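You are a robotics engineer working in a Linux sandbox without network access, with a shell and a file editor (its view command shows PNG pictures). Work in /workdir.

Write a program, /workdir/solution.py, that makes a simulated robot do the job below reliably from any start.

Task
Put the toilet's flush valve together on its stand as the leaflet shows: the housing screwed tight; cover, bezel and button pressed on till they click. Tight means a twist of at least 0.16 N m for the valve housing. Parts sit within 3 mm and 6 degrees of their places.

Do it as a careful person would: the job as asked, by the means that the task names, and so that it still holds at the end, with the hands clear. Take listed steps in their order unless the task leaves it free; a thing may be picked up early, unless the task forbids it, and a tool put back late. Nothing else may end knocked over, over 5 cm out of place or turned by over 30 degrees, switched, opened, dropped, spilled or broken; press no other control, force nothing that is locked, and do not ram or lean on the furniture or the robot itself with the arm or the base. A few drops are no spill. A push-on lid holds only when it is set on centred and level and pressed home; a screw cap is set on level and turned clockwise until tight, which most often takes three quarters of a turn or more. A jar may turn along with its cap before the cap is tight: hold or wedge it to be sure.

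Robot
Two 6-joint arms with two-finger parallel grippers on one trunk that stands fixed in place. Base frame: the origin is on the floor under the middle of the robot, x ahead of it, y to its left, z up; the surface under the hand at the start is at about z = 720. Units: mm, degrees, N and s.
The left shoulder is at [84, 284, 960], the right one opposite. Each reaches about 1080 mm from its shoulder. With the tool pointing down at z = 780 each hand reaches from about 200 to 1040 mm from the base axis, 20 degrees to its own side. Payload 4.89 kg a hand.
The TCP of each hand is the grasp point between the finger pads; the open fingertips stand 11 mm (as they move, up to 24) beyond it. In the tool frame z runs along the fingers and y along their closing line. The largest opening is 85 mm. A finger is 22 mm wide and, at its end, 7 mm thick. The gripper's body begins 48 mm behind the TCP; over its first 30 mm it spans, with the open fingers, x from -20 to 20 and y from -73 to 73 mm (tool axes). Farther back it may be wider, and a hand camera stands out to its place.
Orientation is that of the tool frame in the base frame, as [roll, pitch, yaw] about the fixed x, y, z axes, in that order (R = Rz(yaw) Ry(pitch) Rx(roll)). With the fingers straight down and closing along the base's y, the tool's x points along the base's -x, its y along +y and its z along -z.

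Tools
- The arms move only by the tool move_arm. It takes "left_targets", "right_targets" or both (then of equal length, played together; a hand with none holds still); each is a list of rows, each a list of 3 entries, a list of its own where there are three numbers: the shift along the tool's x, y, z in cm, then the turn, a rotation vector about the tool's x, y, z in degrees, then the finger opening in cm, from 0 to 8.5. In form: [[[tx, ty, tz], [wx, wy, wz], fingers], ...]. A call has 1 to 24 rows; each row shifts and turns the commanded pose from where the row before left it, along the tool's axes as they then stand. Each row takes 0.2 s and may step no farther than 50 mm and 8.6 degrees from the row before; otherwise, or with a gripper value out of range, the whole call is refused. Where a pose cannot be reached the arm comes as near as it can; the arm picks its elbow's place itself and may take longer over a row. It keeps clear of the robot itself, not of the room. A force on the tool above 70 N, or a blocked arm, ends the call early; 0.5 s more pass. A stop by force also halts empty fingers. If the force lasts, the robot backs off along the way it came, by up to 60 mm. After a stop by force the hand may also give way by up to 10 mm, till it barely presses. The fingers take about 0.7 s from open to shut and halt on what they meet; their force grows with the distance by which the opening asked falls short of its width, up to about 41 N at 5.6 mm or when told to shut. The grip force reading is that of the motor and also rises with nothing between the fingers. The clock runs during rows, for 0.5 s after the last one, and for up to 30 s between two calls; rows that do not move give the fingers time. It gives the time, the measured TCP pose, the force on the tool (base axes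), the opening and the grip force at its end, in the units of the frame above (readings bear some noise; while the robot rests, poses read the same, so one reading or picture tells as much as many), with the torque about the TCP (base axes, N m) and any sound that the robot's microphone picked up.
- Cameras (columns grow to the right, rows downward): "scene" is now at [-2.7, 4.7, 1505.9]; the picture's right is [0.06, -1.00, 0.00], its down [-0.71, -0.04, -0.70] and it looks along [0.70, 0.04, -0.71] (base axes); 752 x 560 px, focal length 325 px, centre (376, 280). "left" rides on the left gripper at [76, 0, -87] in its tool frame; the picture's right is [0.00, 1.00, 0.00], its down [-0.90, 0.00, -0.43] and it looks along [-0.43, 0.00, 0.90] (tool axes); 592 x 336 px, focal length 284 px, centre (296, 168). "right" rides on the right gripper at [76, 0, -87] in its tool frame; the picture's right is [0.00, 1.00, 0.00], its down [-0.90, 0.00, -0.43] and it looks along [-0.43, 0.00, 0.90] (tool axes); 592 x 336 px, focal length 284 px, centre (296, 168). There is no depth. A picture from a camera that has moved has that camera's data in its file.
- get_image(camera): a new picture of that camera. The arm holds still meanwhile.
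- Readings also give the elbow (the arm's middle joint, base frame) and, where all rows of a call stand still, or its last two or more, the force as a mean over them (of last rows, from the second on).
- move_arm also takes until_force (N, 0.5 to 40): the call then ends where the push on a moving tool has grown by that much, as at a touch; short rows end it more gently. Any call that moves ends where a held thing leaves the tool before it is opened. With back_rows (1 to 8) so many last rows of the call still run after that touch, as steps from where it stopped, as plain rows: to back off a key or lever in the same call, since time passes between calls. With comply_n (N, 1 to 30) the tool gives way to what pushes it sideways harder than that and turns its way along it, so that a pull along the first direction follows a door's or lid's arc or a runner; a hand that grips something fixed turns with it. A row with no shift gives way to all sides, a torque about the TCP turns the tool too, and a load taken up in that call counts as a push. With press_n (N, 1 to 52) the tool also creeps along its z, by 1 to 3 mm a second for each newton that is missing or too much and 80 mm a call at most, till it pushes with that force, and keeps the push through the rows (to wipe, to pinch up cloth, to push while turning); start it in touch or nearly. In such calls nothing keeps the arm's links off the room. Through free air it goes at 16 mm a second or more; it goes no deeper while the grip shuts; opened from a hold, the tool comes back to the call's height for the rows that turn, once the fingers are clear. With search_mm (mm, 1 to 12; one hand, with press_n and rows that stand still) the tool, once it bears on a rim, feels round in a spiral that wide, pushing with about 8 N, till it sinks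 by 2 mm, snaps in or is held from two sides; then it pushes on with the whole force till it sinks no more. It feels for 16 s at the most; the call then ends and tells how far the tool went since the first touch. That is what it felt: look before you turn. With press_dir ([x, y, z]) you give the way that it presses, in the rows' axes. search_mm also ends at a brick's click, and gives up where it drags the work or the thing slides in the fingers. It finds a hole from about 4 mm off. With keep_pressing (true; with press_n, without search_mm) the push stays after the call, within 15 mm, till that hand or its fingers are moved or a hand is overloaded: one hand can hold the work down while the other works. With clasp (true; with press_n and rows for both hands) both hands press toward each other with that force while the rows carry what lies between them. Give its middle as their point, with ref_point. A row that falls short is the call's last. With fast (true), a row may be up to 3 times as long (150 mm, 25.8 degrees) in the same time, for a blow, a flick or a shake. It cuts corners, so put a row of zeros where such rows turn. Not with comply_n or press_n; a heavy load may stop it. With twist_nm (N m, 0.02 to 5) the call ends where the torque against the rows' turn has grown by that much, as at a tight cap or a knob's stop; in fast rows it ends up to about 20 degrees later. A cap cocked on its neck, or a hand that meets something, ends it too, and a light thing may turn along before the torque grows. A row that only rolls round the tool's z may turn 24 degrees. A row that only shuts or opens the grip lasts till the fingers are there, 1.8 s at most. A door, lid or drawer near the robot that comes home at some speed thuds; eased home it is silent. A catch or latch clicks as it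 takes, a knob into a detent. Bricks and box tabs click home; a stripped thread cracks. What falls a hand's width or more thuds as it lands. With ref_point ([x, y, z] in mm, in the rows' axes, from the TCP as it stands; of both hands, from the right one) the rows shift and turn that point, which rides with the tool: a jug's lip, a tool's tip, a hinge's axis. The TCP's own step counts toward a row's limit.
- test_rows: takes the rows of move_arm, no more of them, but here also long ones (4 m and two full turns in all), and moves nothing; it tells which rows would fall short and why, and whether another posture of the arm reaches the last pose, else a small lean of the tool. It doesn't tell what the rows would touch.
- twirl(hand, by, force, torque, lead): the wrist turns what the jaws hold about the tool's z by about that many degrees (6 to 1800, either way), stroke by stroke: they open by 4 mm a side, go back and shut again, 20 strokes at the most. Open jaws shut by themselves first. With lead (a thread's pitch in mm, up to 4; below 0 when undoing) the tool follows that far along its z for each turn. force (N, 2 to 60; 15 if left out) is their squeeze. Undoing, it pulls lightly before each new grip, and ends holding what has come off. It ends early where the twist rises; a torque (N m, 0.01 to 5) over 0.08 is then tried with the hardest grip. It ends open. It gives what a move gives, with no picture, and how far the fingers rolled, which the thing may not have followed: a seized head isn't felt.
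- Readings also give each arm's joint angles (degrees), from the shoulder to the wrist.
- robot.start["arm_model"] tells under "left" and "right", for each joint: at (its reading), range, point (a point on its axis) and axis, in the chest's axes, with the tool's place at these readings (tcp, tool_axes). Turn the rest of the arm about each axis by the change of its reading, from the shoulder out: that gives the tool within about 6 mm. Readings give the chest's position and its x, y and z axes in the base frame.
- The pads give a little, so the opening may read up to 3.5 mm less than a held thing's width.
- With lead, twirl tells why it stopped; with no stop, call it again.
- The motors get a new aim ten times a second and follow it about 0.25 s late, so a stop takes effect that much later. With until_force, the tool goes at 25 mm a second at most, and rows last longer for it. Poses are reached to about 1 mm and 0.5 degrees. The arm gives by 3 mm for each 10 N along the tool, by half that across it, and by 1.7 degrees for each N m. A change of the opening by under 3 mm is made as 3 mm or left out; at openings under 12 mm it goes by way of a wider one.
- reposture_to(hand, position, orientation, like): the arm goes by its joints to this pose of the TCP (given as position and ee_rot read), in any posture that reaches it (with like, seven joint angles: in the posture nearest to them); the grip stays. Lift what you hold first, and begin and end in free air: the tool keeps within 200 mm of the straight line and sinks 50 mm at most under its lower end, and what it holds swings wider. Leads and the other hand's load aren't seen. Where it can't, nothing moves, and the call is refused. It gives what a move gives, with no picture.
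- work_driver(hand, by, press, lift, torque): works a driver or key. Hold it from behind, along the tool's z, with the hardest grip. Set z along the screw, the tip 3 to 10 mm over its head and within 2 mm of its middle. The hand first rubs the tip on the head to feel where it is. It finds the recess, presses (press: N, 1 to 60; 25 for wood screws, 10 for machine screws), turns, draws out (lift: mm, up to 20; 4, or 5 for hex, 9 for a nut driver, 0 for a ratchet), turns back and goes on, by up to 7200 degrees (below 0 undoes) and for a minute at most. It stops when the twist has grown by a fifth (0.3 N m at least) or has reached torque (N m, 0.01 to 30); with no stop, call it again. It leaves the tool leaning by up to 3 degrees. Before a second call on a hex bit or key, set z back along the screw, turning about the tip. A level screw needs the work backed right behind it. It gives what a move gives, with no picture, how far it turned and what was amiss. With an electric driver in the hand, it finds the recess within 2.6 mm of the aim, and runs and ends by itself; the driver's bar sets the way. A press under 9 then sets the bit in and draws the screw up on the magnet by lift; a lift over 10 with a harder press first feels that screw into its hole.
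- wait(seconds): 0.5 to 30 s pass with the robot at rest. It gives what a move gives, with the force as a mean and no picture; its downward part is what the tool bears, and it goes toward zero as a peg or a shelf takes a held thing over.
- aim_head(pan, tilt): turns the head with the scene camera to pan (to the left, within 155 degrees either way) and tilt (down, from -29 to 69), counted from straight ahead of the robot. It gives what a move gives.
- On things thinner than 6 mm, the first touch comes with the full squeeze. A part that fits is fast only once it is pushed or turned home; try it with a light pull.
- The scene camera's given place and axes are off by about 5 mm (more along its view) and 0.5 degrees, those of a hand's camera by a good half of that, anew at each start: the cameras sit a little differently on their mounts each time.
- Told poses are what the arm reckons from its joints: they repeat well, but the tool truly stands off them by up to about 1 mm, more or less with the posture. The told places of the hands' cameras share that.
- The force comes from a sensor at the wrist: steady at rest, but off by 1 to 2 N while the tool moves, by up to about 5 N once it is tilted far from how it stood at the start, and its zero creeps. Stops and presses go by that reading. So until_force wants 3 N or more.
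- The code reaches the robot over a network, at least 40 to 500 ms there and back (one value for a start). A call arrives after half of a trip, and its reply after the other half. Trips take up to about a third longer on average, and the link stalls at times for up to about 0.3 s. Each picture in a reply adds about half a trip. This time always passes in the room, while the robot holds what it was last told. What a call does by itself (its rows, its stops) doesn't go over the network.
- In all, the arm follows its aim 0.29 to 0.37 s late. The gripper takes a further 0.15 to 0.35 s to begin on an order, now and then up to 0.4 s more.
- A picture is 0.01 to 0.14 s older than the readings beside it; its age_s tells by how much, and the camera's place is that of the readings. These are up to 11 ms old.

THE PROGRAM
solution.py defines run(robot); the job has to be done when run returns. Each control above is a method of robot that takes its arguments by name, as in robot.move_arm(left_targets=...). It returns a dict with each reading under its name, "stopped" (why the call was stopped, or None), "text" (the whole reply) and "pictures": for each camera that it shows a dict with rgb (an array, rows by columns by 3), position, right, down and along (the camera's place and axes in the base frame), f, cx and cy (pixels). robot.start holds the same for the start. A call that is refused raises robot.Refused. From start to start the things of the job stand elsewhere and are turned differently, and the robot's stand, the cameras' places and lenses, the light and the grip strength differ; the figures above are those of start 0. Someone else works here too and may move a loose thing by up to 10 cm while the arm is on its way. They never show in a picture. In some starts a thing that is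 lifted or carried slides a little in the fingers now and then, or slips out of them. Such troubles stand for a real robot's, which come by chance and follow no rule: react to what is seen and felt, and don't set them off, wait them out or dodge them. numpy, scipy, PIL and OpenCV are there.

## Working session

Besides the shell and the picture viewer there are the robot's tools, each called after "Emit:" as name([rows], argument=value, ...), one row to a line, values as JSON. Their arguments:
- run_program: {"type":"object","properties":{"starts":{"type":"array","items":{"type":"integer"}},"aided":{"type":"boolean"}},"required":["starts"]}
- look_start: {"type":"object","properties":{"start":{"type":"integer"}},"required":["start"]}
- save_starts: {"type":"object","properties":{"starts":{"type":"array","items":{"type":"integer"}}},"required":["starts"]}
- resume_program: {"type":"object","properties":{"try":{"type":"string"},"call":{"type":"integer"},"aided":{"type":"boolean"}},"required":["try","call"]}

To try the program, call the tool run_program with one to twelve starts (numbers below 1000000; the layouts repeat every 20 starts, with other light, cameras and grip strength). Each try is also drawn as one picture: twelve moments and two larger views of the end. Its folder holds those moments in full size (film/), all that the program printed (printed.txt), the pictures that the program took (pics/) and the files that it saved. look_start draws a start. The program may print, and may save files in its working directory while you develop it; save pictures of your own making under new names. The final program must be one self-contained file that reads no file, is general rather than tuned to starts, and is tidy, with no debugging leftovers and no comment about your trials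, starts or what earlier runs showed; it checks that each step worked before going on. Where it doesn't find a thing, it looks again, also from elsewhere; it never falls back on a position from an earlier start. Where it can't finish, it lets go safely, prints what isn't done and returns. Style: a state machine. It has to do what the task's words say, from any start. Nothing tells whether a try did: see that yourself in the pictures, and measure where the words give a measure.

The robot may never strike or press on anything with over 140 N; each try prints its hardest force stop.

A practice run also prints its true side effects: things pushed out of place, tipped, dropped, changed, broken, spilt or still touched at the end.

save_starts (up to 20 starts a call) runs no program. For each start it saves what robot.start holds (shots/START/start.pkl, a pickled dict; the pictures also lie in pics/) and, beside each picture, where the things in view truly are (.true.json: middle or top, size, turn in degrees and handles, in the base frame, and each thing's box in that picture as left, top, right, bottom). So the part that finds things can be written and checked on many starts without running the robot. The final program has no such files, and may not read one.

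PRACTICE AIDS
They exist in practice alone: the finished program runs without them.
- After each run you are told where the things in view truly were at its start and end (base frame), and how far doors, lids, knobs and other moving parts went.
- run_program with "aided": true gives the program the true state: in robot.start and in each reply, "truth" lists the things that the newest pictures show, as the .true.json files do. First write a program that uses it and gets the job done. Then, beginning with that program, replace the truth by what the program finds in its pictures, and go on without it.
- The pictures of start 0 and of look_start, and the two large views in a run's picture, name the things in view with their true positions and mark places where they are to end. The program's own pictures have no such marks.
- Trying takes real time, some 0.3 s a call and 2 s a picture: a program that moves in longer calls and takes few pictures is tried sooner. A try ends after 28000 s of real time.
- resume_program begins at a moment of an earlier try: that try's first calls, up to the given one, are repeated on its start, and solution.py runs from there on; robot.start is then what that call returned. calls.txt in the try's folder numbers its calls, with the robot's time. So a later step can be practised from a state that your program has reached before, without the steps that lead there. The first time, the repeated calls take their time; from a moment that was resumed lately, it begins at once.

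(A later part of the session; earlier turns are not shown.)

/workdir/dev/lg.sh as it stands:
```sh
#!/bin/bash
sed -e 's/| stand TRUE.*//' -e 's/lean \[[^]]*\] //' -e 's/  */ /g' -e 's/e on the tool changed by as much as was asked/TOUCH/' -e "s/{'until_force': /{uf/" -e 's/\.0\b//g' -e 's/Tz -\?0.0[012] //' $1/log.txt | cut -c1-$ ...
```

```bash
cd /workdir && echo ==== 12; dev/lg.sh runs/020_start12 | awk '/^GRIP rubber/{p=1} p' | grep -v "stand True" | head -70; echo ==== 14;  dev/lg.sh runs/020_start14 | awk '/^CARRY valve seat/{p=1} p' | grep -v "stand True" | head -24
```

```text
==== 12
GRIP rubber seal
 86.7 l n6 w85 -> [642.6 110.8 785.1] yaw -0.4 F [0.1 0. 0.5] w 85.1 TRUE [644, 93, 739] yaw -90 tilt 0 z [737, 742]
 PIC v015_grip_seal TRUE [644, 93, 739] yaw -90 tilt 0 z [737, 742] 
 88.8 l n2 w19 -> [644. 110.1 786.4] yaw 0.2 F [ 0.2 0.2 -0.4] w 19.6 TRUE [644, 93, 739] yaw -90 tilt 0 z [737, 742]
 90 l n2 w19 -> [643.6 109.1 785.3] yaw 0.1 F [ 0. 0.2 -0.1] w 19.6 TRUE [644, 93, 739] yaw -90 tilt 0 z [737, 742]
 91.2 l n2 w19 -> [644.3 110.3 785.1] yaw 0.1 F [-0.1 0.1 0.3] w 19.6 TRUE [644, 93, 739] yaw -90 tilt 0 z [737, 742]
 93.5 l n8 w19 {uf6} -> [644.4 109.9 763.2] yaw 0.1 F [0.1 0.2 0.2] w 19.6 TRUE [644, 93, 739] yaw -90 tilt 0 z [737, 742]
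 96 l n2 w6 -> [644.3 110. 763.5] yaw 0.1 F [-0.2 0.4 2.9] w 10.7 TRUE [644, 92, 739] yaw -90 tilt 0 z [737, 742]
 PIC v016_grip_seal TRUE [644, 92, 739] yaw -90 tilt 0 z [737, 742] 
 hold True [ 0.41 -17.48 25.47] axis [ 0.01 -0. -1. ] 0.96 world [643.75 92.38 738.12] tilt 0.2 yaw -0
 gripped at [644.04 92.94 737. ] tilt 0 yaw -0
CARRY rubber seal
 97.2 l n7 w6 -> [644.1 110.1 835.5] yaw 0.1 F [ 0. 0.1 -0.4] w 4.8 w 2 (left hand): the held thing left the tool TRUE [644, 92, 739] yaw -89 tilt 0 z [737, 742]
RECOVER rubber seal
 98.4 l n2 w6 -> [644.2 110. 835.5] yaw 0.1 F [ 0.1 -0.3 -0.4] w 5.2 TRUE [644, 92, 739] yaw -89 tilt 0 z [737, 742]
 100.2 l n5 w6 -> [643.5 110.3 935.6] yaw 0.1 F [ 0.1 -0.1 -0.6] w 5.2 TRUE [644, 92, 739] yaw -89 tilt 0 z [737, 742]
CHECK rubber seal
 102.8 l n9 w85 -> [653.9 -80.4 824. ] yaw 0.2 F [-0.1 0. 0.3] w 85.1 TRUE [644, 92, 739] yaw -89 tilt 0 z [737, 742]
 PIC v017_check_seal TRUE [644, 92, 739] yaw -89 tilt 0 z [737, 742] 
 104.5 l n3 w85 -> [688.9 -78.3 854.8] yaw -0.3 F [-0.7 -0.1 -0.3] w 85.1 TRUE [644, 92, 739] yaw -89 tilt 0 z [737, 742]
 PIC v018_check_seal TRUE [644, 92, 739] yaw -89 tilt 0 z [737, 742] 
 106.4 l n4 w85 -> [625.8 -80.4 884.6] yaw 0.2 F [ 0.1 0.1 -0.2] w 85.1 TRUE [644, 92, 739] yaw -89 tilt 0 z [737, 742]
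 PIC v019_check_seal TRUE [644, 92, 739] yaw -89 tilt 0 z [737, 742] 
 check [633.55 -79.21 776.04] tilt 2.2 yaw 0 0.00
SEEK rubber seal
 109.2 l n8 w85 -> [628.1 110.7 935.6] yaw 0.2 F [-0.2 -0.7 0. ] w 85.1 TRUE [644, 92, 739] yaw -89 tilt 0 z [737, 742]
 PIC v020_seek_seal TRUE [644, 92, 739] yaw -89 tilt 0 z [737, 742] 
 stock seal [642. 93. 739.] 0.94; ring [643. 194. 729.] 0.92; float [749. 195. 727.] 0.86
SEEK rubber seal
 113.2 l n2 w85 -> [628.1 92. 935. ] yaw -0.3 F [0.1 0.2 0. ] w 85.1 TRUE [644, 92, 739] yaw -89 tilt 0 z [737, 742]
 PIC v021_seek_seal TRUE [644, 92, 739] yaw -89 tilt 0 z [737, 742] 
 stock seal [643. 93. 739.] 0.93; ring [643. 193. 729.] 0.89; float [749. 194. 727.] 0.87; button [ 735. -240. 729.] 0.50
GRIP rubber seal
 118.1 l n6 w85 -> [642.4 109.9 785.9] yaw 0.2 F [0.1 0. 0.7] w 85.1 TRUE [644, 92, 739] yaw -89 tilt 0 z [737, 742]
 PIC v022_grip_seal TRUE [644, 92, 739] yaw -89 tilt 0 z [737, 742] 
 120.2 l n2 w19 -> [644.6 109.6 785. ] yaw -0.3 F [-0.2 0.3 0.1] w 18.9 TRUE [644, 92, 739] yaw -89 tilt 0 z [737, 742]
 122.6 l n8 w19 {uf6} -> [644.7 109.7 762.7] yaw -0.3 F [0. 0.2 0. ] w 18.9 TRUE [644, 92, 739] yaw -89 tilt 0 z [737, 742]
 124.8 l n2 w6 -> [644.7 109.7 763. ] yaw -0.3 F [0.2 0.1 0.2] w 11.1 TRUE [645, 92, 740] yaw -88 tilt 1 z [737, 742]
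 PIC v023_grip_seal TRUE [645, 92, 740] yaw -88 tilt 1 z [737, 742] 
 hold True [ 0.68 -17.93 24.7 ] axis [ 0. 0. -1.] 0.94 world [643.88 91.86 738.24] tilt 0.2 yaw -0
 gripped at [644.22 92.91 737. ] tilt 0 yaw -0
CARRY rubber seal
 126.9 l n7 w6 -> [638.1 0. 844.3] yaw 0.1 F [ 0.1 0.1 -0.5] w 6.7 w 5 (left hand): the held thing left the tool thud TRUE [642, 58, 731] yaw -102 tilt 0 z [729, 734]
RECOVER rubber seal
 128.1 l n2 w6 -> [638.2 0.4 844.3] yaw 0.1 F [ 0.2 0.2 -0.2] w 6.7 TRUE [642, 58, 731] yaw -102 tilt 0 z [729, 734]
 129.9 l n5 w6 -> [638.3 0.6 934.9] yaw 0.1 F [ 0. -0.1 -0.5] w 6.7 TRUE [642, 58, 731] yaw -102 tilt 0 z [729, 734]
CHECK rubber seal
 131.9 l n6 w85 -> [653.7 -80.2 824.4] yaw 0.1 F [-0.2 0.3 0.3] w 85.1 TRUE [642, 58, 731] yaw -102 tilt 0 z [729, 734]
 PIC v024_check_seal TRUE [642, 58, 731] yaw -102 tilt 0 z [729, 734] 
 133.6 l n3 w85 -> [688.6 -79. 855. ] yaw 0.1 F [-0.4 -0.1 -0.2] w 85.1 TRUE [642, 58, 731] yaw -102 tilt 0 z [729, 734]
 PIC v025_check_seal TRUE [642, 58, 731] yaw -102 tilt 0 z [729, 734] 
 135.5 l n4 w85 -> [625.3 -80.4 884.8] yaw -0.3 F [ 0.4 0.3 -0.4] w 85.1 TRUE [642, 58, 731] yaw -102 tilt 0 z [729, 734]
 PIC v026_check_seal TRUE [642, 58, 731] yaw -102 tilt 0 z [729, 734] 
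 check [633.59 -79.31 776.1 ] tilt 2.4 yaw 0 0.00
SEEK rubber seal
 139.4 l n14 w85 -> [539.2 400. 958.8] yaw 0.1 F [ 0.2 -0.5 0. ] w 85.1 TRUE [642, 58, 731] yaw -102 tilt 0 z [729, 734]
 142.4 r n11 w85 -> [623.9 0.3 933.8] yaw -0.1 F [ 0.1 -0.4 0.4] w 85.1 TRUE [642, 58, 731] yaw -102 tilt 0 z [729, 734]
 PIC v027_seek_seal TRUE [642, 58, 731] yaw -102 tilt 0 z [729, 734] 
 stock seal [641. 57. 734.] 0.93; float [751. 195. 727.] 0.87; button [ 677. -297. 729.] 0.87; ring [644. 193. 728.] 0.86; piston [ 739. -241. 732.] 0.85; bezel [ 613. -238. 728.] 0.73
SEEK rubber seal
 147 r n3 w85 -> [626.1 57.4 935.3] yaw 0 F [-0.5 -0.3 -0.8] w 85.1 TRUE [642, 58, 731] yaw -102 tilt 0 z [729, 734]
 PIC v028_seek_seal TRUE [642, 58, 731] yaw -102 tilt 0 z [729, 734] 
 stock seal [640. 58. 735.] 0.96; ring [644. 193. 728.] 0.88; piston [ 739. -241. 731.] 0.88; bezel [868. -67. 729.] 0.44
GRIP rubber seal
 151.9 r n6 w85 -> [640.5 74.5 785.2] yaw -0.1 F [-0.4 -0.6 1.6] w 85.1 TRUE [642, 58, 731] yaw -102 tilt 0 z [729, 734]
 PIC v029_grip_seal TRUE [642, 58, 731] yaw -102 tilt 0 z [729, 734] 
 154 r n2 w19 -> [643.2 75.6 785.6] yaw -0.1 F [-0.7 0.7 0.7] w 18.9 TRUE [642, 58, 731] yaw -102 tilt 0 z [729, 734]
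 157 r n11 w19 {uf6} -> [643.8 76.2 761.6] yaw 0 F [-0.4 0. 1.2] w 18.9 TOUCH TRUE [642, 58, 731] yaw -102 tilt 0 z [729, 734]
 gripped at [643.3 58.37 729. ] tilt 0 yaw -0
SEEK rubber seal
==== 14
CARRY valve seat
 76.9 l n8 w50 -> [734.7 70.2 845.1] yaw -0.9 F [ 0.2 0.3 -1.2] w 57.7 TRUE [735, 70, 833] yaw -89 tilt 0 z [810, 857]
 PIC v013_carry_seat TRUE [735, 70, 834] yaw -89 tilt 0 z [810, 857] 
 hold True [ 0.18 -0.29 34.07] axis [-0.01 -0. -1. ] 0.72 world [734.57 69.97 811.03] tilt 0.4 yaw 0.2
 79.8 l n3 w50 -> [735. 70.7 783. ] yaw -3.2 F [ 0.3 -1. -1.1] w 57.7 TRUE [735, 70, 771] yaw -92 tilt 1 z [748, 795]
INSERT valve seat
 81.7 l n7 w50 {uf6} -> [734.4 69.9 775.9] yaw -3.1 F [-0.5 -0.6 0.1] w 57.7 TOUCH TRUE [735, 70, 764] yaw -92 tilt 1 z [741, 788]
 83 l n2 w50 -> [735.1 71.2 783.1] yaw -3.2 F [ 0.4 -0.4 -1.2] w 57.7 TRUE [736, 71, 771] yaw -92 tilt 1 z [748, 795]
CARRY valve seat
 84.7 l n4 w50 -> [735.4 69.6 844.4] yaw -3.2 F [ 0.7 0.3 -1.2] w 57.7 TRUE [736, 70, 833] yaw -92 tilt 0 z [810, 856]
 PIC v014_carry_seat TRUE [736, 70, 833] yaw -92 tilt 0 z [810, 856] 
 hold True [-0.18 -0.47 34.17] axis [-0. -0. -1.] 0.71 world [735.73 69.11 810.24] tilt 0.2 yaw -2
 87.7 l n3 w50 -> [735.4 69.7 783.9] yaw -3.7 F [ 0.2 -0.4 -0.4] Tz 0.03 w 57.7 TRUE [736, 70, 772] yaw -92 tilt 0 z [749, 795]
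 89 l n2 w50 -> [734.9 71. 782.9] yaw -3.7 F [ 0.4 -0.1 -0.5] w 57.7 TRUE [735, 71, 771] yaw -92 tilt 0 z [748, 794]
INSERT valve seat
 90.8 l n7 w50 {uf6} -> [735. 70.7 776.1] yaw -3.6 F [-1.2 -0.6 -0.6] w 57.7 TOUCH TRUE [735, 70, 764] yaw -92 tilt 1 z [741, 788]
 92.1 l n2 w50 -> [735.1 70.9 783.3] yaw -4.1 F [ 0.6 0.5 -1.6] w 57.7 TRUE [735, 71, 772] yaw -93 tilt 1 z [748, 795]
CARRY valve seat
 93.8 l n4 w50 -> [734.3 69.7 845.3] yaw -3.6 F [-0.1 0.5 -1.4] w 57.7 TRUE [735, 70, 834] yaw -92 tilt 0 z [811, 857]
 PIC v015_carry_seat TRUE [735, 70, 834] yaw -92 tilt 0 z [810, 857] 
 hold True [ 0.24 -0.27 34.4 ] axis [-0.01 -0. -1. ] 0.73 world [734.39 69.36 810.9 ] tilt 0.1 yaw -2.3
 96.9 l n3 w50 -> [736.3 70.5 782.9] yaw -4.1 F [ 0.1 0.4 -0.6] w 57.7 TRUE [737, 71, 771] yaw -93 tilt 0 z [748, 794]
INSERT valve seat
 98.7 l n7 w50 {uf6} -> [735.8 70.2 776.9] yaw -4.1 F [-0.9 0.2 -0.5] Tz 0.05 w 57.7 TOUCH TRUE [736, 70, 765] yaw -93 tilt 0 z [742, 789]
```

```bash
cd /workdir && dev/lg.sh runs/020_start14 | awk '/^CARRY valve seat/{n++} n>=4' | grep -v "stand True\|PIC" | sed -e 's/F \[[^]]*\] //' | head -90
```

```text
CARRY valve seat
 101.7 l n4 w50 -> [734.7 69.6 844.9] yaw -4.1 w 57.7 TRUE [735, 70, 833] yaw -93 tilt 1 z [810, 857]
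 hold True [ 0.2 -0.31 34.4 ] axis [-0. -0. -1.] 0.72 world [734.83 69.22 810.5 ] tilt 0.4 yaw -2.9
 104.6 l n3 w50 -> [734.4 71.1 783.2] yaw -4.1 w 57.7 TRUE [735, 71, 771] yaw -93 tilt 0 z [748, 795]
 106 l n2 w50 -> [733.4 70.3 783. ] yaw -4.1 w 57.7 TRUE [734, 70, 771] yaw -93 tilt 0 z [748, 795]
INSERT valve seat
 107.9 l n7 w50 {uf6} -> [734.7 70.3 776. ] yaw -4.1 Tz 0.05 w 57.7 TOUCH TRUE [735, 70, 764] yaw -93 tilt 0 z [741, 787]
 109.2 l n2 w50 -> [732.5 70. 782.7] yaw -4.1 w 57.7 TRUE [733, 70, 771] yaw -93 tilt 0 z [748, 794]
CARRY valve seat
 111 l n4 w50 -> [734.7 70.2 845.3] yaw -4.1 w 57.7 TRUE [735, 70, 833] yaw -93 tilt 0 z [810, 857]
 hold True [ 0.24 -0.47 34.68] axis [-0. -0. -1.] 0.71 world [734.61 69.8 810.62] tilt 0.3 yaw -2.9
 114 l n3 w50 -> [735.3 71.2 782.9] yaw -3.6 Tz 0.03 w 57.7 TRUE [736, 71, 771] yaw -92 tilt 0 z [748, 794]
 115.3 l n2 w50 -> [735.3 71. 784.1] yaw -3.6 Tz 0.04 w 57.7 TRUE [736, 71, 772] yaw -92 tilt 0 z [749, 795]
INSERT valve seat
 117.3 l n8 w50 {uf6} -> [735. 70.9 776.6] yaw -3.6 Tz 0.03 w 57.7 TOUCH TRUE [735, 71, 765] yaw -92 tilt 0 z [742, 788]
 118.7 l n2 w50 -> [735.5 72. 784. ] yaw -4.1 w 57.7 TRUE [736, 72, 772] yaw -93 tilt 0 z [749, 795]
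CARRY valve seat
 120.5 l n4 w50 -> [735.2 69.9 845.7] yaw -3.6 w 57.7 TRUE [736, 70, 834] yaw -92 tilt 0 z [811, 857]
 hold True [ 0.15 -0.34 34.37] axis [-0.01 -0. -1. ] 0.71 world [735.25 69.25 811.33] tilt 0.3 yaw -2.4
 123.5 l n3 w50 -> [734.9 69.3 782.3] yaw -4.1 w 57.7 TRUE [735, 69, 771] yaw -93 tilt 0 z [747, 794]
 124.8 l n2 w50 -> [736.2 68.5 783.7] yaw -4.1 w 57.7 TRUE [737, 68, 772] yaw -93 tilt 0 z [749, 795]
 126.1 l n2 w50 -> [735.1 68.9 783.3] yaw -4.1 w 57.7 TRUE [736, 69, 772] yaw -93 tilt 0 z [748, 795]
INSERT valve seat
 127.9 l n7 w50 {uf6} -> [734.8 69. 776.5] yaw -4.1 Tz 0.03 w 57.7 TOUCH TRUE [736, 69, 765] yaw -93 tilt 2 z [741, 789]
 129.2 l n2 w50 -> [735.9 68.8 783.5] yaw -4.1 w 57.7 TRUE [737, 69, 772] yaw -93 tilt 2 z [748, 796]
CARRY valve seat
 130.9 l n4 w50 -> [734.9 69.2 844.8] yaw -4.1 w 57.7 TRUE [735, 69, 833] yaw -93 tilt 1 z [809, 857]
 hold True [-0.41 -0.41 34.64] axis [ 0.02 -0. -1. ] 0.71 world [735.38 68.51 810.16] tilt 1.2 yaw -2.7
 133.8 l n3 w50 -> [735.3 71. 783.2] yaw -4.1 Tz 0.03 w 57.7 TRUE [736, 71, 771] yaw -93 tilt 0 z [748, 795]
 135.1 l n2 w50 -> [736.2 69.6 784.5] yaw -4.6 w 57.7 TRUE [736, 70, 773] yaw -93 tilt 0 z [750, 796]
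 136.4 l n2 w50 -> [735. 70.1 783.2] yaw -4.1 w 57.7 TRUE [735, 70, 772] yaw -93 tilt 0 z [748, 795]
INSERT valve seat
 138.3 l n7 w50 {uf6} -> [734.7 70. 776. ] yaw -4.1 Tz 0.04 w 57.7 TOUCH TRUE [735, 70, 764] yaw -92 tilt 1 z [741, 788]
 139.6 l n2 w50 -> [735. 70.8 782.6] yaw -4.1 w 57.7 TRUE [735, 71, 771] yaw -93 tilt 1 z [748, 794]
CARRY valve seat
 141.3 l n4 w50 -> [735.9 69.8 845.4] yaw -4.6 w 57.7 TRUE [736, 70, 834] yaw -93 tilt 0 z [811, 857]
 hold True [-0.27 -0.57 33.99] axis [ 0.02 -0. -1. ] 0.71 world [735.6 69.25 811.41] tilt 0.3 yaw -3.3
 144.2 l n3 w50 -> [734.4 70.1 782.6] yaw -1.9 w 57.7 TRUE [735, 70, 771] yaw -90 tilt 0 z [748, 794]
 145.5 l n2 w50 -> [735.4 69.8 783.5] yaw -2.4 w 57.7 TRUE [736, 70, 772] yaw -91 tilt 0 z [749, 795]
INSERT valve seat
 147.4 l n8 w50 {uf6} -> [735.3 70.1 775.9] yaw -2.4 w 57.7 TOUCH TRUE [736, 70, 764] yaw -91 tilt 0 z [741, 787]
 148.7 l n2 w50 -> [736. 70.1 783.3] yaw -2.4 w 57.7 TRUE [736, 70, 772] yaw -91 tilt 0 z [748, 795]
CARRY valve seat
 150.4 l n4 w50 -> [735.4 70.2 845.3] yaw -1.9 w 57.7 TRUE [736, 70, 834] yaw -90 tilt 1 z [810, 857]
 hold True [-0.49 -0.43 34.31] axis [ 0.02 -0. -1. ] 0.71 world [735.27 69.53 810.99] tilt 0.4 yaw -0.5
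 153.3 l n3 w50 -> [735.9 70. 782.8] yaw -2.5 w 57.7 TRUE [736, 70, 771] yaw -91 tilt 0 z [748, 794]
INSERT valve seat
 155.1 l n7 w50 {uf6} -> [735.7 70. 775.8] yaw -2.4 Tz 0.05 w 57.7 TOUCH TRUE [736, 70, 764] yaw -91 tilt 0 z [741, 788]
 156.4 l n2 w50 -> [737.1 70.4 783.1] yaw -2.9 w 57.7 TRUE [737, 71, 771] yaw -91 tilt 0 z [748, 795]
CARRY valve seat
 158.2 l n4 w50 -> [734.4 70.3 845.3] yaw -2.4 w 57.7 TRUE [735, 70, 834] yaw -91 tilt 1 z [810, 857]
 hold True [-0.71 -0.24 34.22] axis [ 0.03 -0. -1. ] 0.73 world [734.32 69.95 811.08] tilt 0.4 yaw -1
 161 l n3 w50 -> [733.8 70. 783.1] yaw -2.9 w 57.7 TRUE [734, 70, 772] yaw -91 tilt 0 z [748, 795]
INSERT valve seat
 162.9 l n7 w50 {uf6} -> [734.7 70.1 776. ] yaw -3 w 57.1 TOUCH TRUE [735, 70, 764] yaw -87 tilt 1 z [741, 788]
 164.2 l n2 w50 -> [733.4 69.5 783. ] yaw -2.9 w 57.1 TRUE [733, 69, 771] yaw -87 tilt 1 z [748, 795]
CARRY valve seat
 165.9 l n4 w50 -> [734.5 70. 845. ] yaw -2.4 w 57.1 TRUE [735, 70, 834] yaw -87 tilt 0 z [810, 857]
 hold True [-0.73 -0.28 33.9 ] axis [ 0.02 -0. -1. ] 0.74 world [734.33 69.67 811.09] tilt 0.4 yaw 2.6
 168.7 l n3 w50 -> [735.7 71.2 783.2] yaw -6.4 w 57.1 TRUE [736, 71, 772] yaw -90 tilt 0 z [749, 795]
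INSERT valve seat
 170.6 l n8 w50 {uf6} -> [735.7 71.2 776.4] yaw -6.3 Tz 0.03 w 57.1 TOUCH TRUE [736, 71, 765] yaw -90 tilt 0 z [742, 788]
 171.8 l n2 w50 -> [735.6 71.4 782.8] yaw -6.3 w 57.1 TRUE [736, 71, 771] yaw -90 tilt 0 z [748, 794]
CARRY valve seat
 173.6 l n4 w50 -> [735.1 70.6 845.5] yaw -6.3 w 57.1 TRUE [735, 70, 834] yaw -90 tilt 0 z [811, 857]
 hold True [-0.61 -0.47 34.61] axis [ 0.02 -0.01 -1. ] 0.74 world [734.86 70.03 810.89] tilt 0.3 yaw -0.8
 176.5 l n3 w50 -> [735.9 68.9 782.8] yaw -8.1 w 57.1 TRUE [736, 69, 772] yaw -92 tilt 0 z [748, 795]
 177.8 l n2 w50 -> [735.8 68.6 784. ] yaw -8.1 w 57.1 TRUE [736, 69, 772] yaw -92 tilt 0 z [749, 796]
INSERT valve seat
 179.8 l n8 w50 {uf6} -> [734.9 69.4 775.8] yaw -8.1 Tz 0.04 w 57.1 TOUCH TRUE [735, 70, 764] yaw -92 tilt 2 z [740, 788]
 181.1 l n2 w50 -> [735.5 68.1 784. ] yaw -8.1 w 57.1 TRUE [736, 68, 772] yaw -92 tilt 2 z [748, 796]
CARRY valve seat
 182.8 l n4 w50 -> [735.9 70.2 845.4] yaw -8.1 w 57.1 TRUE [736, 70, 834] yaw -92 tilt 2 z [810, 858]
 hold True [-1.01 -0.38 34.07] axis [ 0.04 -0.01 -1. ] 0.71 world [736.24 69.58 811.32] tilt 1.4 yaw -2.5
 185.7 l n3 w50 -> [735.6 70.6 783. ] yaw -8.1 w 57.1 TRUE [735, 70, 771] yaw -92 tilt 0 z [748, 795]
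INSERT valve seat
 187.4 l n7 w50 {uf6} -> [735.3 70. 775.9] yaw -8.1 Tz 0.04 w 57.1 TOUCH TRUE [735, 70, 764] yaw -92 tilt 0 z [741, 787]
 188.7 l n2 w50 -> [735.5 71.2 783. ] yaw -8.1 w 57.1 TRUE [736, 71, 771] yaw -92 tilt 0 z [748, 795]
CARRY valve seat
 190.1 l n4 w50 -> [734.7 69.9 845.1] yaw -8.1 w 50.5 w 4 (left hand): the held thing left the tool TRUE [735, 70, 764] yaw -85 tilt 13 z [732, 796]
RECOVER valve seat
 191.4 l n2 w50 -> [734.9 69.9 845.1] yaw -8.1 w 50.5 TRUE [735, 70, 764] yaw -85 tilt 13 z [732, 796]
 193.1 l n4 w50 -> [735. 69.9 935.4] yaw -8.1 w 50.5 TRUE [735, 70, 764] yaw -85 tilt 13 z [732, 796]
CHECK valve seat
 194.8 l n4 w85 -> [755.5 69.4 822.2] yaw 0.1 w 85.3 TRUE [735, 70, 764] yaw -85 tilt 13 z [732, 796]
 check [734.42 70.18 738.24] tilt 2.1 yaw -2.5 0.45
ADVANCE valve seat
SEEK rubber seal
 198.9 l n9 w85 -> [694.4 244.9 935.1] yaw 0.1 w 85.3 TRUE [710, 244, 739] yaw -89 tilt 0 z [737, 742]
 stock seal [710. 243. 737.] 0.93; ring [707. 345. 728.] 0.80; float [813. 347. 728.] 0.78; button [836. -92. 729.] 0.53
```

```bash
cd /workdir && for s in 3 7 13; do echo == $s; grep -E "^[A-Z]+" runs/020_start$s/log.txt | awk '{printf "%s%s ", substr($1,1,3), ($1=="SEEK"? ":"$3:"")}'; echo; done; dev/lg.sh runs/020_start13 | awk '/^CARRY spacer/{p=1} p' | grep -v "stand True\|PIC" | sed -e 's/F \[[^]]*\] //' | head -34
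```

```text
== 3
SUR CAL CAL SEE:seat GRI CAR INS CAR INS CAR INS CAR INS CAR INS CAR INS CAR INS CAR INS CAR INS CAR INS REL CHE ADV SEE:seal GRI CAR INS REL CHE ADV SEE:piston GRI CAR INS REL CHE ADV SEE:housing GRI CAR INS SCR REL CHE ADV SEE:float GRI SEE:float SEE:float GRI CAR INS REL CHE ADV SEE:cover SEE:cover GRI CAR INS REL CHE PRE ADV SEE:ring GRI CAR INS REL CHE ADV SEE:bezel GRI CAR INS REL CHE PRE ADV SEE:button GRI CAR INS REL CHE PRE ADV CLE 
== 7
SUR CAL CAL CAL SEE:seat GRI CAR INS REL CHE ADV SEE:seal GRI CAR INS REL CHE ADV SEE:piston GRI CAR INS REL CHE ADV SEE:housing GRI CAR INS SCR REL CHE ADV SEE:float GRI CAR INS REL CHE ADV SEE:cover GRI CAR INS CAR INS REL CHE PRE ADV SEE:ring GRI CAR INS REL CHE ADV SEE:bezel GRI CAR INS REL CHE PRE ADV SEE:button GRI CAR INS REL CHE PRE ADV CLE 
== 13
SUR CAL CAL SEE:seat GRI CAR INS REL CHE ADV SEE:seal GRI CAR INS REL CHE ADV SEE:piston SEE:piston GRI CAR INS REL CHE ADV SEE:housing GRI CAR INS SCR REL CHE ADV SEE:float GRI CAR INS REL CHE ADV SEE:cover SEE:cover GRI CAR INS REL CHE PRE ADV SEE:ring GRI CAR REC CHE SEE:ring SEE:ring GRI CAR INS REL CHE ADV SEE:bezel GRI CAR INS REL CHE PRE ADV SEE:button GRI CAR INS REL CHE PRE ADV CLE 
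CARRY spacer ring
 354.9 l n11 w30 -> [668.3 92.5 916. ] yaw -0.2 w 30.2 w 8 (left hand): the held thing left the tool thud TRUE [644, 190, 735] yaw -45 tilt 0 z [729, 741]
RECOVER spacer ring
 356.2 l n2 w30 -> [668.4 92.5 915.9] yaw -0.2 w 30.2 TRUE [644, 190, 735] yaw -45 tilt 0 z [729, 741]
 357.6 l n3 w30 -> [668.4 92.2 935.5] yaw -0.2 w 30.2 TRUE [644, 190, 735] yaw -45 tilt 0 z [729, 741]
CHECK spacer ring
 359.5 l n5 w85 -> [688.5 -30.1 919.4] yaw -0.2 Tz 0.03 w 85.3 TRUE [644, 190, 735] yaw -45 tilt 0 z [729, 741]
 361.4 l n3 w85 -> [726.2 -29.9 950. ] yaw 0.3 w 85.3 TRUE [644, 190, 735] yaw -45 tilt 0 z [729, 741]
 363.5 l n4 w85 -> [661.6 -28.8 979.5] yaw -0.1 w 85.3 TRUE [644, 190, 735] yaw -45 tilt 0 z [729, 741]
 check [671.22 -30.46 844.97] tilt 0.9 yaw -1.2 0.00
SEEK spacer ring
 365.6 l n4 w85 -> [653.3 92.1 934.6] yaw -0.1 w 85.3 TRUE [644, 190, 735] yaw -45 tilt 0 z [729, 741]
 stock ring [643. 190. 729.] 0.88; bezel [ 660. -187. 728.] 0.87
SEEK spacer ring
 368.4 l n4 w85 -> [627.7 189.6 935. ] yaw -0.1 w 85.3 TRUE [644, 190, 735] yaw -45 tilt 0 z [729, 741]
 stock ring [643. 190. 729.] 0.97
GRIP spacer ring
 371.5 l n6 w85 -> [642.6 189.8 780. ] yaw 0.4 Tz 0.03 w 85.3 TRUE [644, 190, 735] yaw -45 tilt 0 z [729, 741]
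 373.9 l n2 w58 -> [643.4 189.8 780.4] yaw -0.1 Tz 0.03 w 58.3 TRUE [644, 190, 735] yaw -45 tilt 0 z [729, 741]
 376.5 l n9 w58 {uf6} -> [643.6 189.7 755. ] yaw -0.1 w 58.3 TRUE [644, 190, 735] yaw -45 tilt 0 z [729, 741]
 379.2 l n2 w30 -> [643.6 189.6 755.2] yaw -0.1 Tz 0.03 w 36.7 TRUE [643, 190, 735] yaw -45 tilt 0 z [729, 741]
 hold True [-0.35 -0.43 26.72] axis [ 0.03 0. -1. ] 0.88 world [644.05 189.26 728.48] tilt 1.7 yaw -0
 gripped at [643.61 189.81 729. ] tilt 0 yaw -0
CARRY spacer ring
 382.6 l n10 w30 -> [669.9 -31.2 914.3] yaw -0.1 w 36.7 TRUE [669, -31, 894] yaw -45 tilt 2 z [887, 901]
 hold True [-0.52 -0.18 26.53] axis [ 0.01 0. -1. ] 0.89 world [669.64 -31.29 887.76] tilt 0.9 yaw -0
 384.2 l n2 w30 -> [671. -29.2 908.7] yaw -0.1 w 36.7 TRUE [671, -29, 889] yaw -45 tilt 1 z [882, 895]
INSERT spacer ring
 388.1 l n15 w30 {uf6} -> [671.4 -29.3 872.5] yaw -0.1 w 36.7 TOUCH TRUE [671, -29, 852] yaw -45 tilt 1 z [846, 859]
RELEASE spacer ring
 389.9 l n2 w58 -> [670.3 -29. 872.5] yaw -0.1 w 57.6 TRUE [672, -30, 852] yaw -45 tilt 0 z [846, 858]
 391.4 l n3 w58 -> [670.2 -28.9 912.5] yaw -0.1 w 57.6 TRUE [672, -30, 852] yaw -45 tilt 0 z [846, 858]
CHECK spacer ring
 392.9 l n3 w85 -> [692. -29.7 919.1] yaw -0.1 w 85.3 TRUE [672, -30, 852] yaw -45 tilt 0 z [846, 858]
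```

```bash
cd /workdir && cat build.sh && wc -l src/* && cat src/a_geo.py src/b_parts.py
```

```text
#!/bin/bash
# usage: build.sh [dev] [extra file]
cd /workdir
cat src/a_geo.py src/b_parts.py src/c_vis.py src/d_hand.py src/e_job.py > solution.py
if [ "$1" = dev ]; then cat dev/dbg.py $2 >> solution.py; fi
python3 -c "exec(open('solution.py').read())" && wc -l solution.py
  181 src/a_geo.py
   76 src/b_parts.py
  216 src/c_vis.py
  137 src/d_hand.py
  433 src/e_job.py
 1043 total
"""Puts the toilet's flush valve together on its stand.

The hand cameras find the stand and the parts by matching their known outlines with the edges in a
picture. A state machine then takes the parts in the leaflet's order: seek, grip, carry, insert,
screw or press home, check. Lengths are in mm, angles in degrees, forces in N, twists in N m.
"""
import math
from collections import Counter
from dataclasses import dataclass
from enum import Enum, auto

import cv2
import numpy as np
from scipy.spatial.transform import Rotation

TABLE = 720.0
BOARD = TABLE + 9.0
UP = np.array([0.0, 0.0, 1.0])
FINGERS_DOWN = np.diag([-1.0, 1.0, -1.0])


# ---------------------------------------------------------------------------------------- geometry

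def turn(vector):
    """Rotation matrix of a rotation vector."""
    return Rotation.from_rotvec(np.asarray(vector, float), degrees=True).as_matrix()


def turn_of(R):
    """Rotation vector of a rotation matrix."""
    return Rotation.from_matrix(R).as_rotvec(degrees=True)


def lean_to(axis):
    """The shortest rotation vector that takes the vertical to an axis."""
    side = np.cross(UP, axis)
    size = np.linalg.norm(side)
    return side / max(size, 1e-9) * math.degrees(math.atan2(size, axis[2]))


def attitude(yaw, lean=(0, 0, 0)):
    """The tool's axes with the fingers down, turned by a yaw and then leant over."""
    return turn(lean) @ turn(yaw * UP) @ FINGERS_DOWN


def yaw_and_lean(R):
    """The inverse of attitude."""
    lean = lean_to(-R[:, 2])
    flat = turn(lean).T @ R @ FINGERS_DOWN
    return math.degrees(math.atan2(flat[1, 0], flat[0, 0])), lean


def gap(a, b):
    """Distance of two places, seen from above."""
    return math.hypot(a[0] - b[0], a[1] - b[1])


def at_height(place, z):
    return np.array([place[0], place[1], z], float)


def slab(start, ray, low, high):
    """Where along rays a coordinate enters and leaves a range."""
    ray = np.where(np.abs(ray) < 1e-9, 1e-9, ray)
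    a, b = (low - start) / ray, (high - start) / ray
    return np.minimum(a, b), np.maximum(a, b)


class Pose:
    """A place and an orientation."""

    def __init__(self, place, R=None):
        self.place = np.array(place, float)
        self.R = np.eye(3) if R is None else R

    def __matmul__(self, other):
        return Pose(self.outer(other.place), self.R @ other.R)

    def inverse(self):
        return Pose(-self.place @ self.R, self.R.T)

    def outer(self, points):
        return points @ self.R.T + self.place

    def inner(self, points):
        return (points - self.place) @ self.R

    def shifted(self, shift):
        return Pose(self.place + shift, self.R)

    def turned(self, vector, pivot):
        R = turn(vector)
        return Pose(pivot + R @ (self.place - pivot), R @ self.R)

    @property
    def axis(self):
        return self.R[:, 2]

    @property
    def tilt(self):
        return math.degrees(math.acos(np.clip(self.R[2, 2], -1, 1)))

    @property
    def yaw(self):
        return yaw_and_lean(self.R @ FINGERS_DOWN)[0]


def circle(radius, z, count):
    """Points and tangents round the z axis."""
    a = np.linspace(0, 2 * np.pi, count, endpoint=False) + 0.05
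    return np.c_[radius * np.cos(a), radius * np.sin(a), np.full(count, z)], np.c_[-np.sin(a), np.cos(a), 0 * a]


class Shape:
    """A body round the z axis, with its foot at z = 0, as a camera sees it.

    tubes and nuts are its round and six-sided pieces (inner and outer radius, bottom, top); circles and
    hexagons are its sharp edges (radius, height); faces are circles on its plain faces, for the colour."""

    FLATS = np.array([[0.0, 1.0, 0.0], [0.866, 0.5, 0.0], [0.866, -0.5, 0.0]])

    def __init__(self, tint, tubes, circles, faces, nuts=(), hexagons=()):
        self.tint, self.tubes, self.nuts = tint, tubes, nuts
        self.radius = max(piece[1] for piece in [*tubes, *nuts])
        self.height = max(piece[3] for piece in [*tubes, *nuts])
        self.middle = UP * self.height / 2
        lines = [circle(r, z, int(np.clip(3 * r, 30, 120))) for r, z in circles]
        along = np.linspace(-0.5, 0.5, 12)
        for flat, z in hexagons:
            for side in range(6):
                R = turn(60 * side * UP)
                lines.append((np.c_[along * flat, np.full(12, flat), np.full(12, z)] @ R.T, np.tile(R[:, 0], (12, 1))))
        self.lines = lines
        self.skin = np.vstack([circle(r, z, 12)[0] for r, z in faces])
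        self.hull = np.vstack([circle(piece[1] * scale, z, 24)[0] for pieces, scale in ((tubes, 1.0), (nuts, 1.15))
                               for piece in pieces for z in np.linspace(*piece[2:], 2 + int(piece[3] - piece[2]) // 15)])

    def hides(self, points, eye):
        """Which of the points the body hides from an eye; all in the body's frame."""
        ray = eye - points
        points = points + ray / np.linalg.norm(ray, axis=1, keepdims=True)
        hidden = np.zeros(len(points), bool)
        a = (ray[:, :2] ** 2).sum(1) + 1e-9
        nearest = -(points[:, :2] * ray[:, :2]).sum(1) / a
        miss = ((points[:, :2] + nearest[:, None] * ray[:, :2]) ** 2).sum(1)
        for k, (inner, outer, bottom, top) in enumerate([*self.tubes, *self.nuts]):
            is_round = k < len(self.tubes)
            if is_round:
                half = np.sqrt(np.maximum((outer - 0.3) ** 2 - miss, 0) / a)
                spans = [(nearest - half, nearest + half)]
            else:
                spans = [slab(points @ n, ray @ n, 0.3 - outer, outer - 0.3) for n in self.FLATS]
            spans.append(slab(points[:, 2], ray[:, 2], bottom + 0.2, top - 0.2))
            enter = np.maximum(np.max([span[0] for span in spans], 0), 0)
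            leave = np.minimum(np.min([span[1] for span in spans], 0), 1)
            ends = points + np.stack([enter, leave])[..., None] * ray
            off_axis = np.hypot(ends[..., 0], ends[..., 1]) if is_round else np.abs(ends @ self.FLATS.T).max(-1)
            hidden |= (enter < leave) & ((off_axis.max(0) > inner + 0.3) | (inner == 0))
        return hidden

    def edges(self, eye):
        """Points and tangents of the edges and silhouettes that an eye sees; all in the body's frame."""
        lines = list(self.lines)
        reach, bearing = math.hypot(eye[0], eye[1]), math.atan2(eye[1], eye[0])
        for _, r, bottom, top in self.tubes:
            if top - bottom > 9 and r + 3 < reach:
                z = np.arange(bottom + 1.5, top - 1.0, 2.5)
                for a in (bearing - math.acos(r / reach), bearing + math.acos(r / reach)):
                    lines.append((np.c_[0 * z + r * math.cos(a), 0 * z + r * math.sin(a), z], np.tile(UP, (len(z), 1))))
        points, tangents = np.vstack([line[0] for line in lines]), np.vstack([line[1] for line in lines])
        seen = ~self.hides(points, eye)
        return points[seen], tangents[seen]

    def span(self, pose):
        """The lowest and the highest z of the body at a pose."""
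        rise, slope = pose.axis[2], math.hypot(*pose.axis[:2])
        heights = [z * rise + sign * piece[1] * slope
                   for piece in [*self.tubes, *self.nuts] for z in piece[2:] for sign in (-1, 1)]
        return pose.place[2] + min(heights), pose.place[2] + max(heights)


# --------------------------------------------------------------------------------------- the valve

# Colours as ranges of log red/green, log blue/green and log brightness, all against the mat's.
TINTS = {
    "slate": ((-0.17, 0.22, -1.2), (0.17, 0.48, 1.0)),
    "grey": ((0.10, -0.04, -1.2), (0.36, 0.27, 2.0)),
    "white": ((0.10, -0.04, -0.3), (0.36, 0.22, 2.0)),
    "blue": ((-2.0, 0.40, -2.0), (0.15, 2.0, 2.0)),
    "green": ((-2.0, -2.0, -2.0), (0.10, -0.18, 2.0)),
    "red": ((0.65, -2.0, -2.0), (3.0, 0.5, 2.0)),
}

STAND = Shape("slate", tubes=[(0, 70, 0, 13.5)], circles=[(69.7, 13.5), (70, 0)], faces=[(50, 14), (62, 14)],
              nuts=[(28.9, 36, 13, 22.5), (30.4, 36, 22.5, 24)],
              hexagons=[(36, 24), (30.4, 24), (28.9, 22.5), (36, 14), (28.9, 14)])
# With parts in its socket, the stand is best measured by its rim alone.
STAND_RIM = Shape("slate", tubes=[(0, 70, 0, 13.5)], circles=[(69.7, 13.5), (70, 0)], faces=[(50, 14), (62, 14)])


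@dataclass(frozen=True)
class Part:
    name: str
    shape: Shape
    home: float             # height of its foot in the finished valve
    touch: float            # height of its foot where lowering it ends
    width: float            # what the jaws close on
    tip: float              # height of the fingertips over its foot
    stored: float = BOARD   # height of its foot where it is laid out
    off_centre: float = 0   # a soft ring is taken by its wall
    finish: str = ""        # "screw" or "click"
    press: tuple = ()       # opening of the fingers that press it home, and the height where they bear


SEAT = Part("valve seat", Shape(
    "grey", tubes=[(0, 23, 14, 27), (0, 29, 27, 30), (12, 25, 30, 41), (12, 23.6, 41, 42.4), (12, 14.2, 42, 46.2)],
    circles=[(12, 46.2), (14, 46.2), (23.6, 42.4), (25, 40.8), (29, 29.8)], faces=[(19, 42.4), (20, 0), (25, 36)],
    nuts=[(0, 28, 0, 14)], hexagons=[(28, 0), (28, 14)]),
    home=TABLE + 14, touch=TABLE + 14, width=58, tip=16)
SEAL = Part("rubber seal", Shape(
    "red", tubes=[(15.7, 22.8, 0, 5)], circles=[(22.7, 4.9), (15.8, 4.7), (22.8, 0.2), (15.7, 0.2)],
    faces=[(19.2, 5), (19.2, 0)]),
    home=TABLE + 56.6, touch=TABLE + 58.8, width=12, tip=1.2, stored=TABLE + 17, off_centre=17)
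PISTON = Part("valve piston", Shape(
    "white", tubes=[(0, 11, 2, 16), (0, 22, 16, 18.8), (0, 11, 18.8, 100), (0, 8, 100, 109.5), (0, 6.2, 109, 111.2)],
    circles=[(22.1, 18.7), (22, 16), (11, 19.2), (11, 100), (8, 109.4), (6.2, 111.2), (8, 0)],
    faces=[(17, 18.8), (17, 16), (11, 45), (11, 80), (3, 111.2)]),
    home=TABLE + 45.6, touch=TABLE + 45.8, width=22, tip=66, stored=TABLE + 12)
HOUSING = Part("valve housing", Shape(
    "white", tubes=[(26, 29, 0, 42), (11.6, 29, 42, 44.2), (23, 29, 44, 52), (23, 26, 52, 58.2)],
    circles=[(23, 58.1), (25.6, 58.1), (29, 51.8), (11.6, 44.3), (23.1, 44.2), (29.1, 0.3), (26, 0)],
    faces=[(17, 44.2), (24.3, 58.2), (29, 38), (29, 6)]),
    home=TABLE + 44, touch=TABLE + 50, width=58, tip=44, finish="screw")
FLOAT = Part("valve float", Shape(
    "blue", tubes=[(11.6, 22, 0, 28.6), (13.2, 21.8, 28, 30)],
    circles=[(21.7, 30), (13.2, 30.1), (11.6, 28.6), (22, 0.2), (11.6, 0)], faces=[(17.5, 30), (17, 0), (22, 15)]),
    home=TABLE + 88, touch=TABLE + 88, width=44, tip=18)
COVER = Part("valve cover", Shape(
    "grey", tubes=[(27, 30, 0, 27.2), (11.6, 30, 27, 30)],
    circles=[(29.8, 29.8), (11.6, 30.1), (30, 0.3), (27, 0)], faces=[(17, 30), (25, 30), (30, 15)]),
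    home=TABLE + 96, touch=TABLE + 97.5, width=60, tip=11, finish="click", press=(34, 30))
RING = Part("spacer ring", Shape(
    "green", tubes=[(11.5, 18.7, 0, 11), (12.4, 18.5, 10.5, 12)],
    circles=[(18.4, 11.9), (12.4, 12.1), (11.4, 11), (18.8, 0.3), (11.5, 0.3)], faces=[(15.4, 12), (15.2, 0), (18.7, 6)]),
    home=TABLE + 126, touch=TABLE + 126, width=38, tip=2.5)
BEZEL = Part("button bezel", Shape(
    "grey", tubes=[(8, 14, 0, 12), (0, 26, 12, 16.5), (20.4, 26, 16, 24.8), (21.8, 25.8, 24, 26)],
    circles=[(25.7, 25.8), (21.8, 26), (20.4, 24.8), (26, 12.3), (14, 0), (8, 0)], faces=[(8, 16.5), (23.7, 26)]),
    home=TABLE + 146, touch=TABLE + 147.2, width=52, tip=8, finish="click", press=(0, 16))
BUTTON = Part("flush button", Shape(
    "grey", tubes=[(0, 20, 0, 17.8), (0, 19, 17, 19)],
    circles=[(19.5, 18.5), (10, 19.1), (8.5, 19), (20, 0.3)], faces=[(4, 19), (14.5, 19)]),
    home=TABLE + 162, touch=TABLE + 163.2, width=40, tip=11, finish="click", press=(0, 19))

LEAFLET = (SEAT, SEAL, PISTON, HOUSING, FLOAT, COVER, RING, BEZEL, BUTTON)
```

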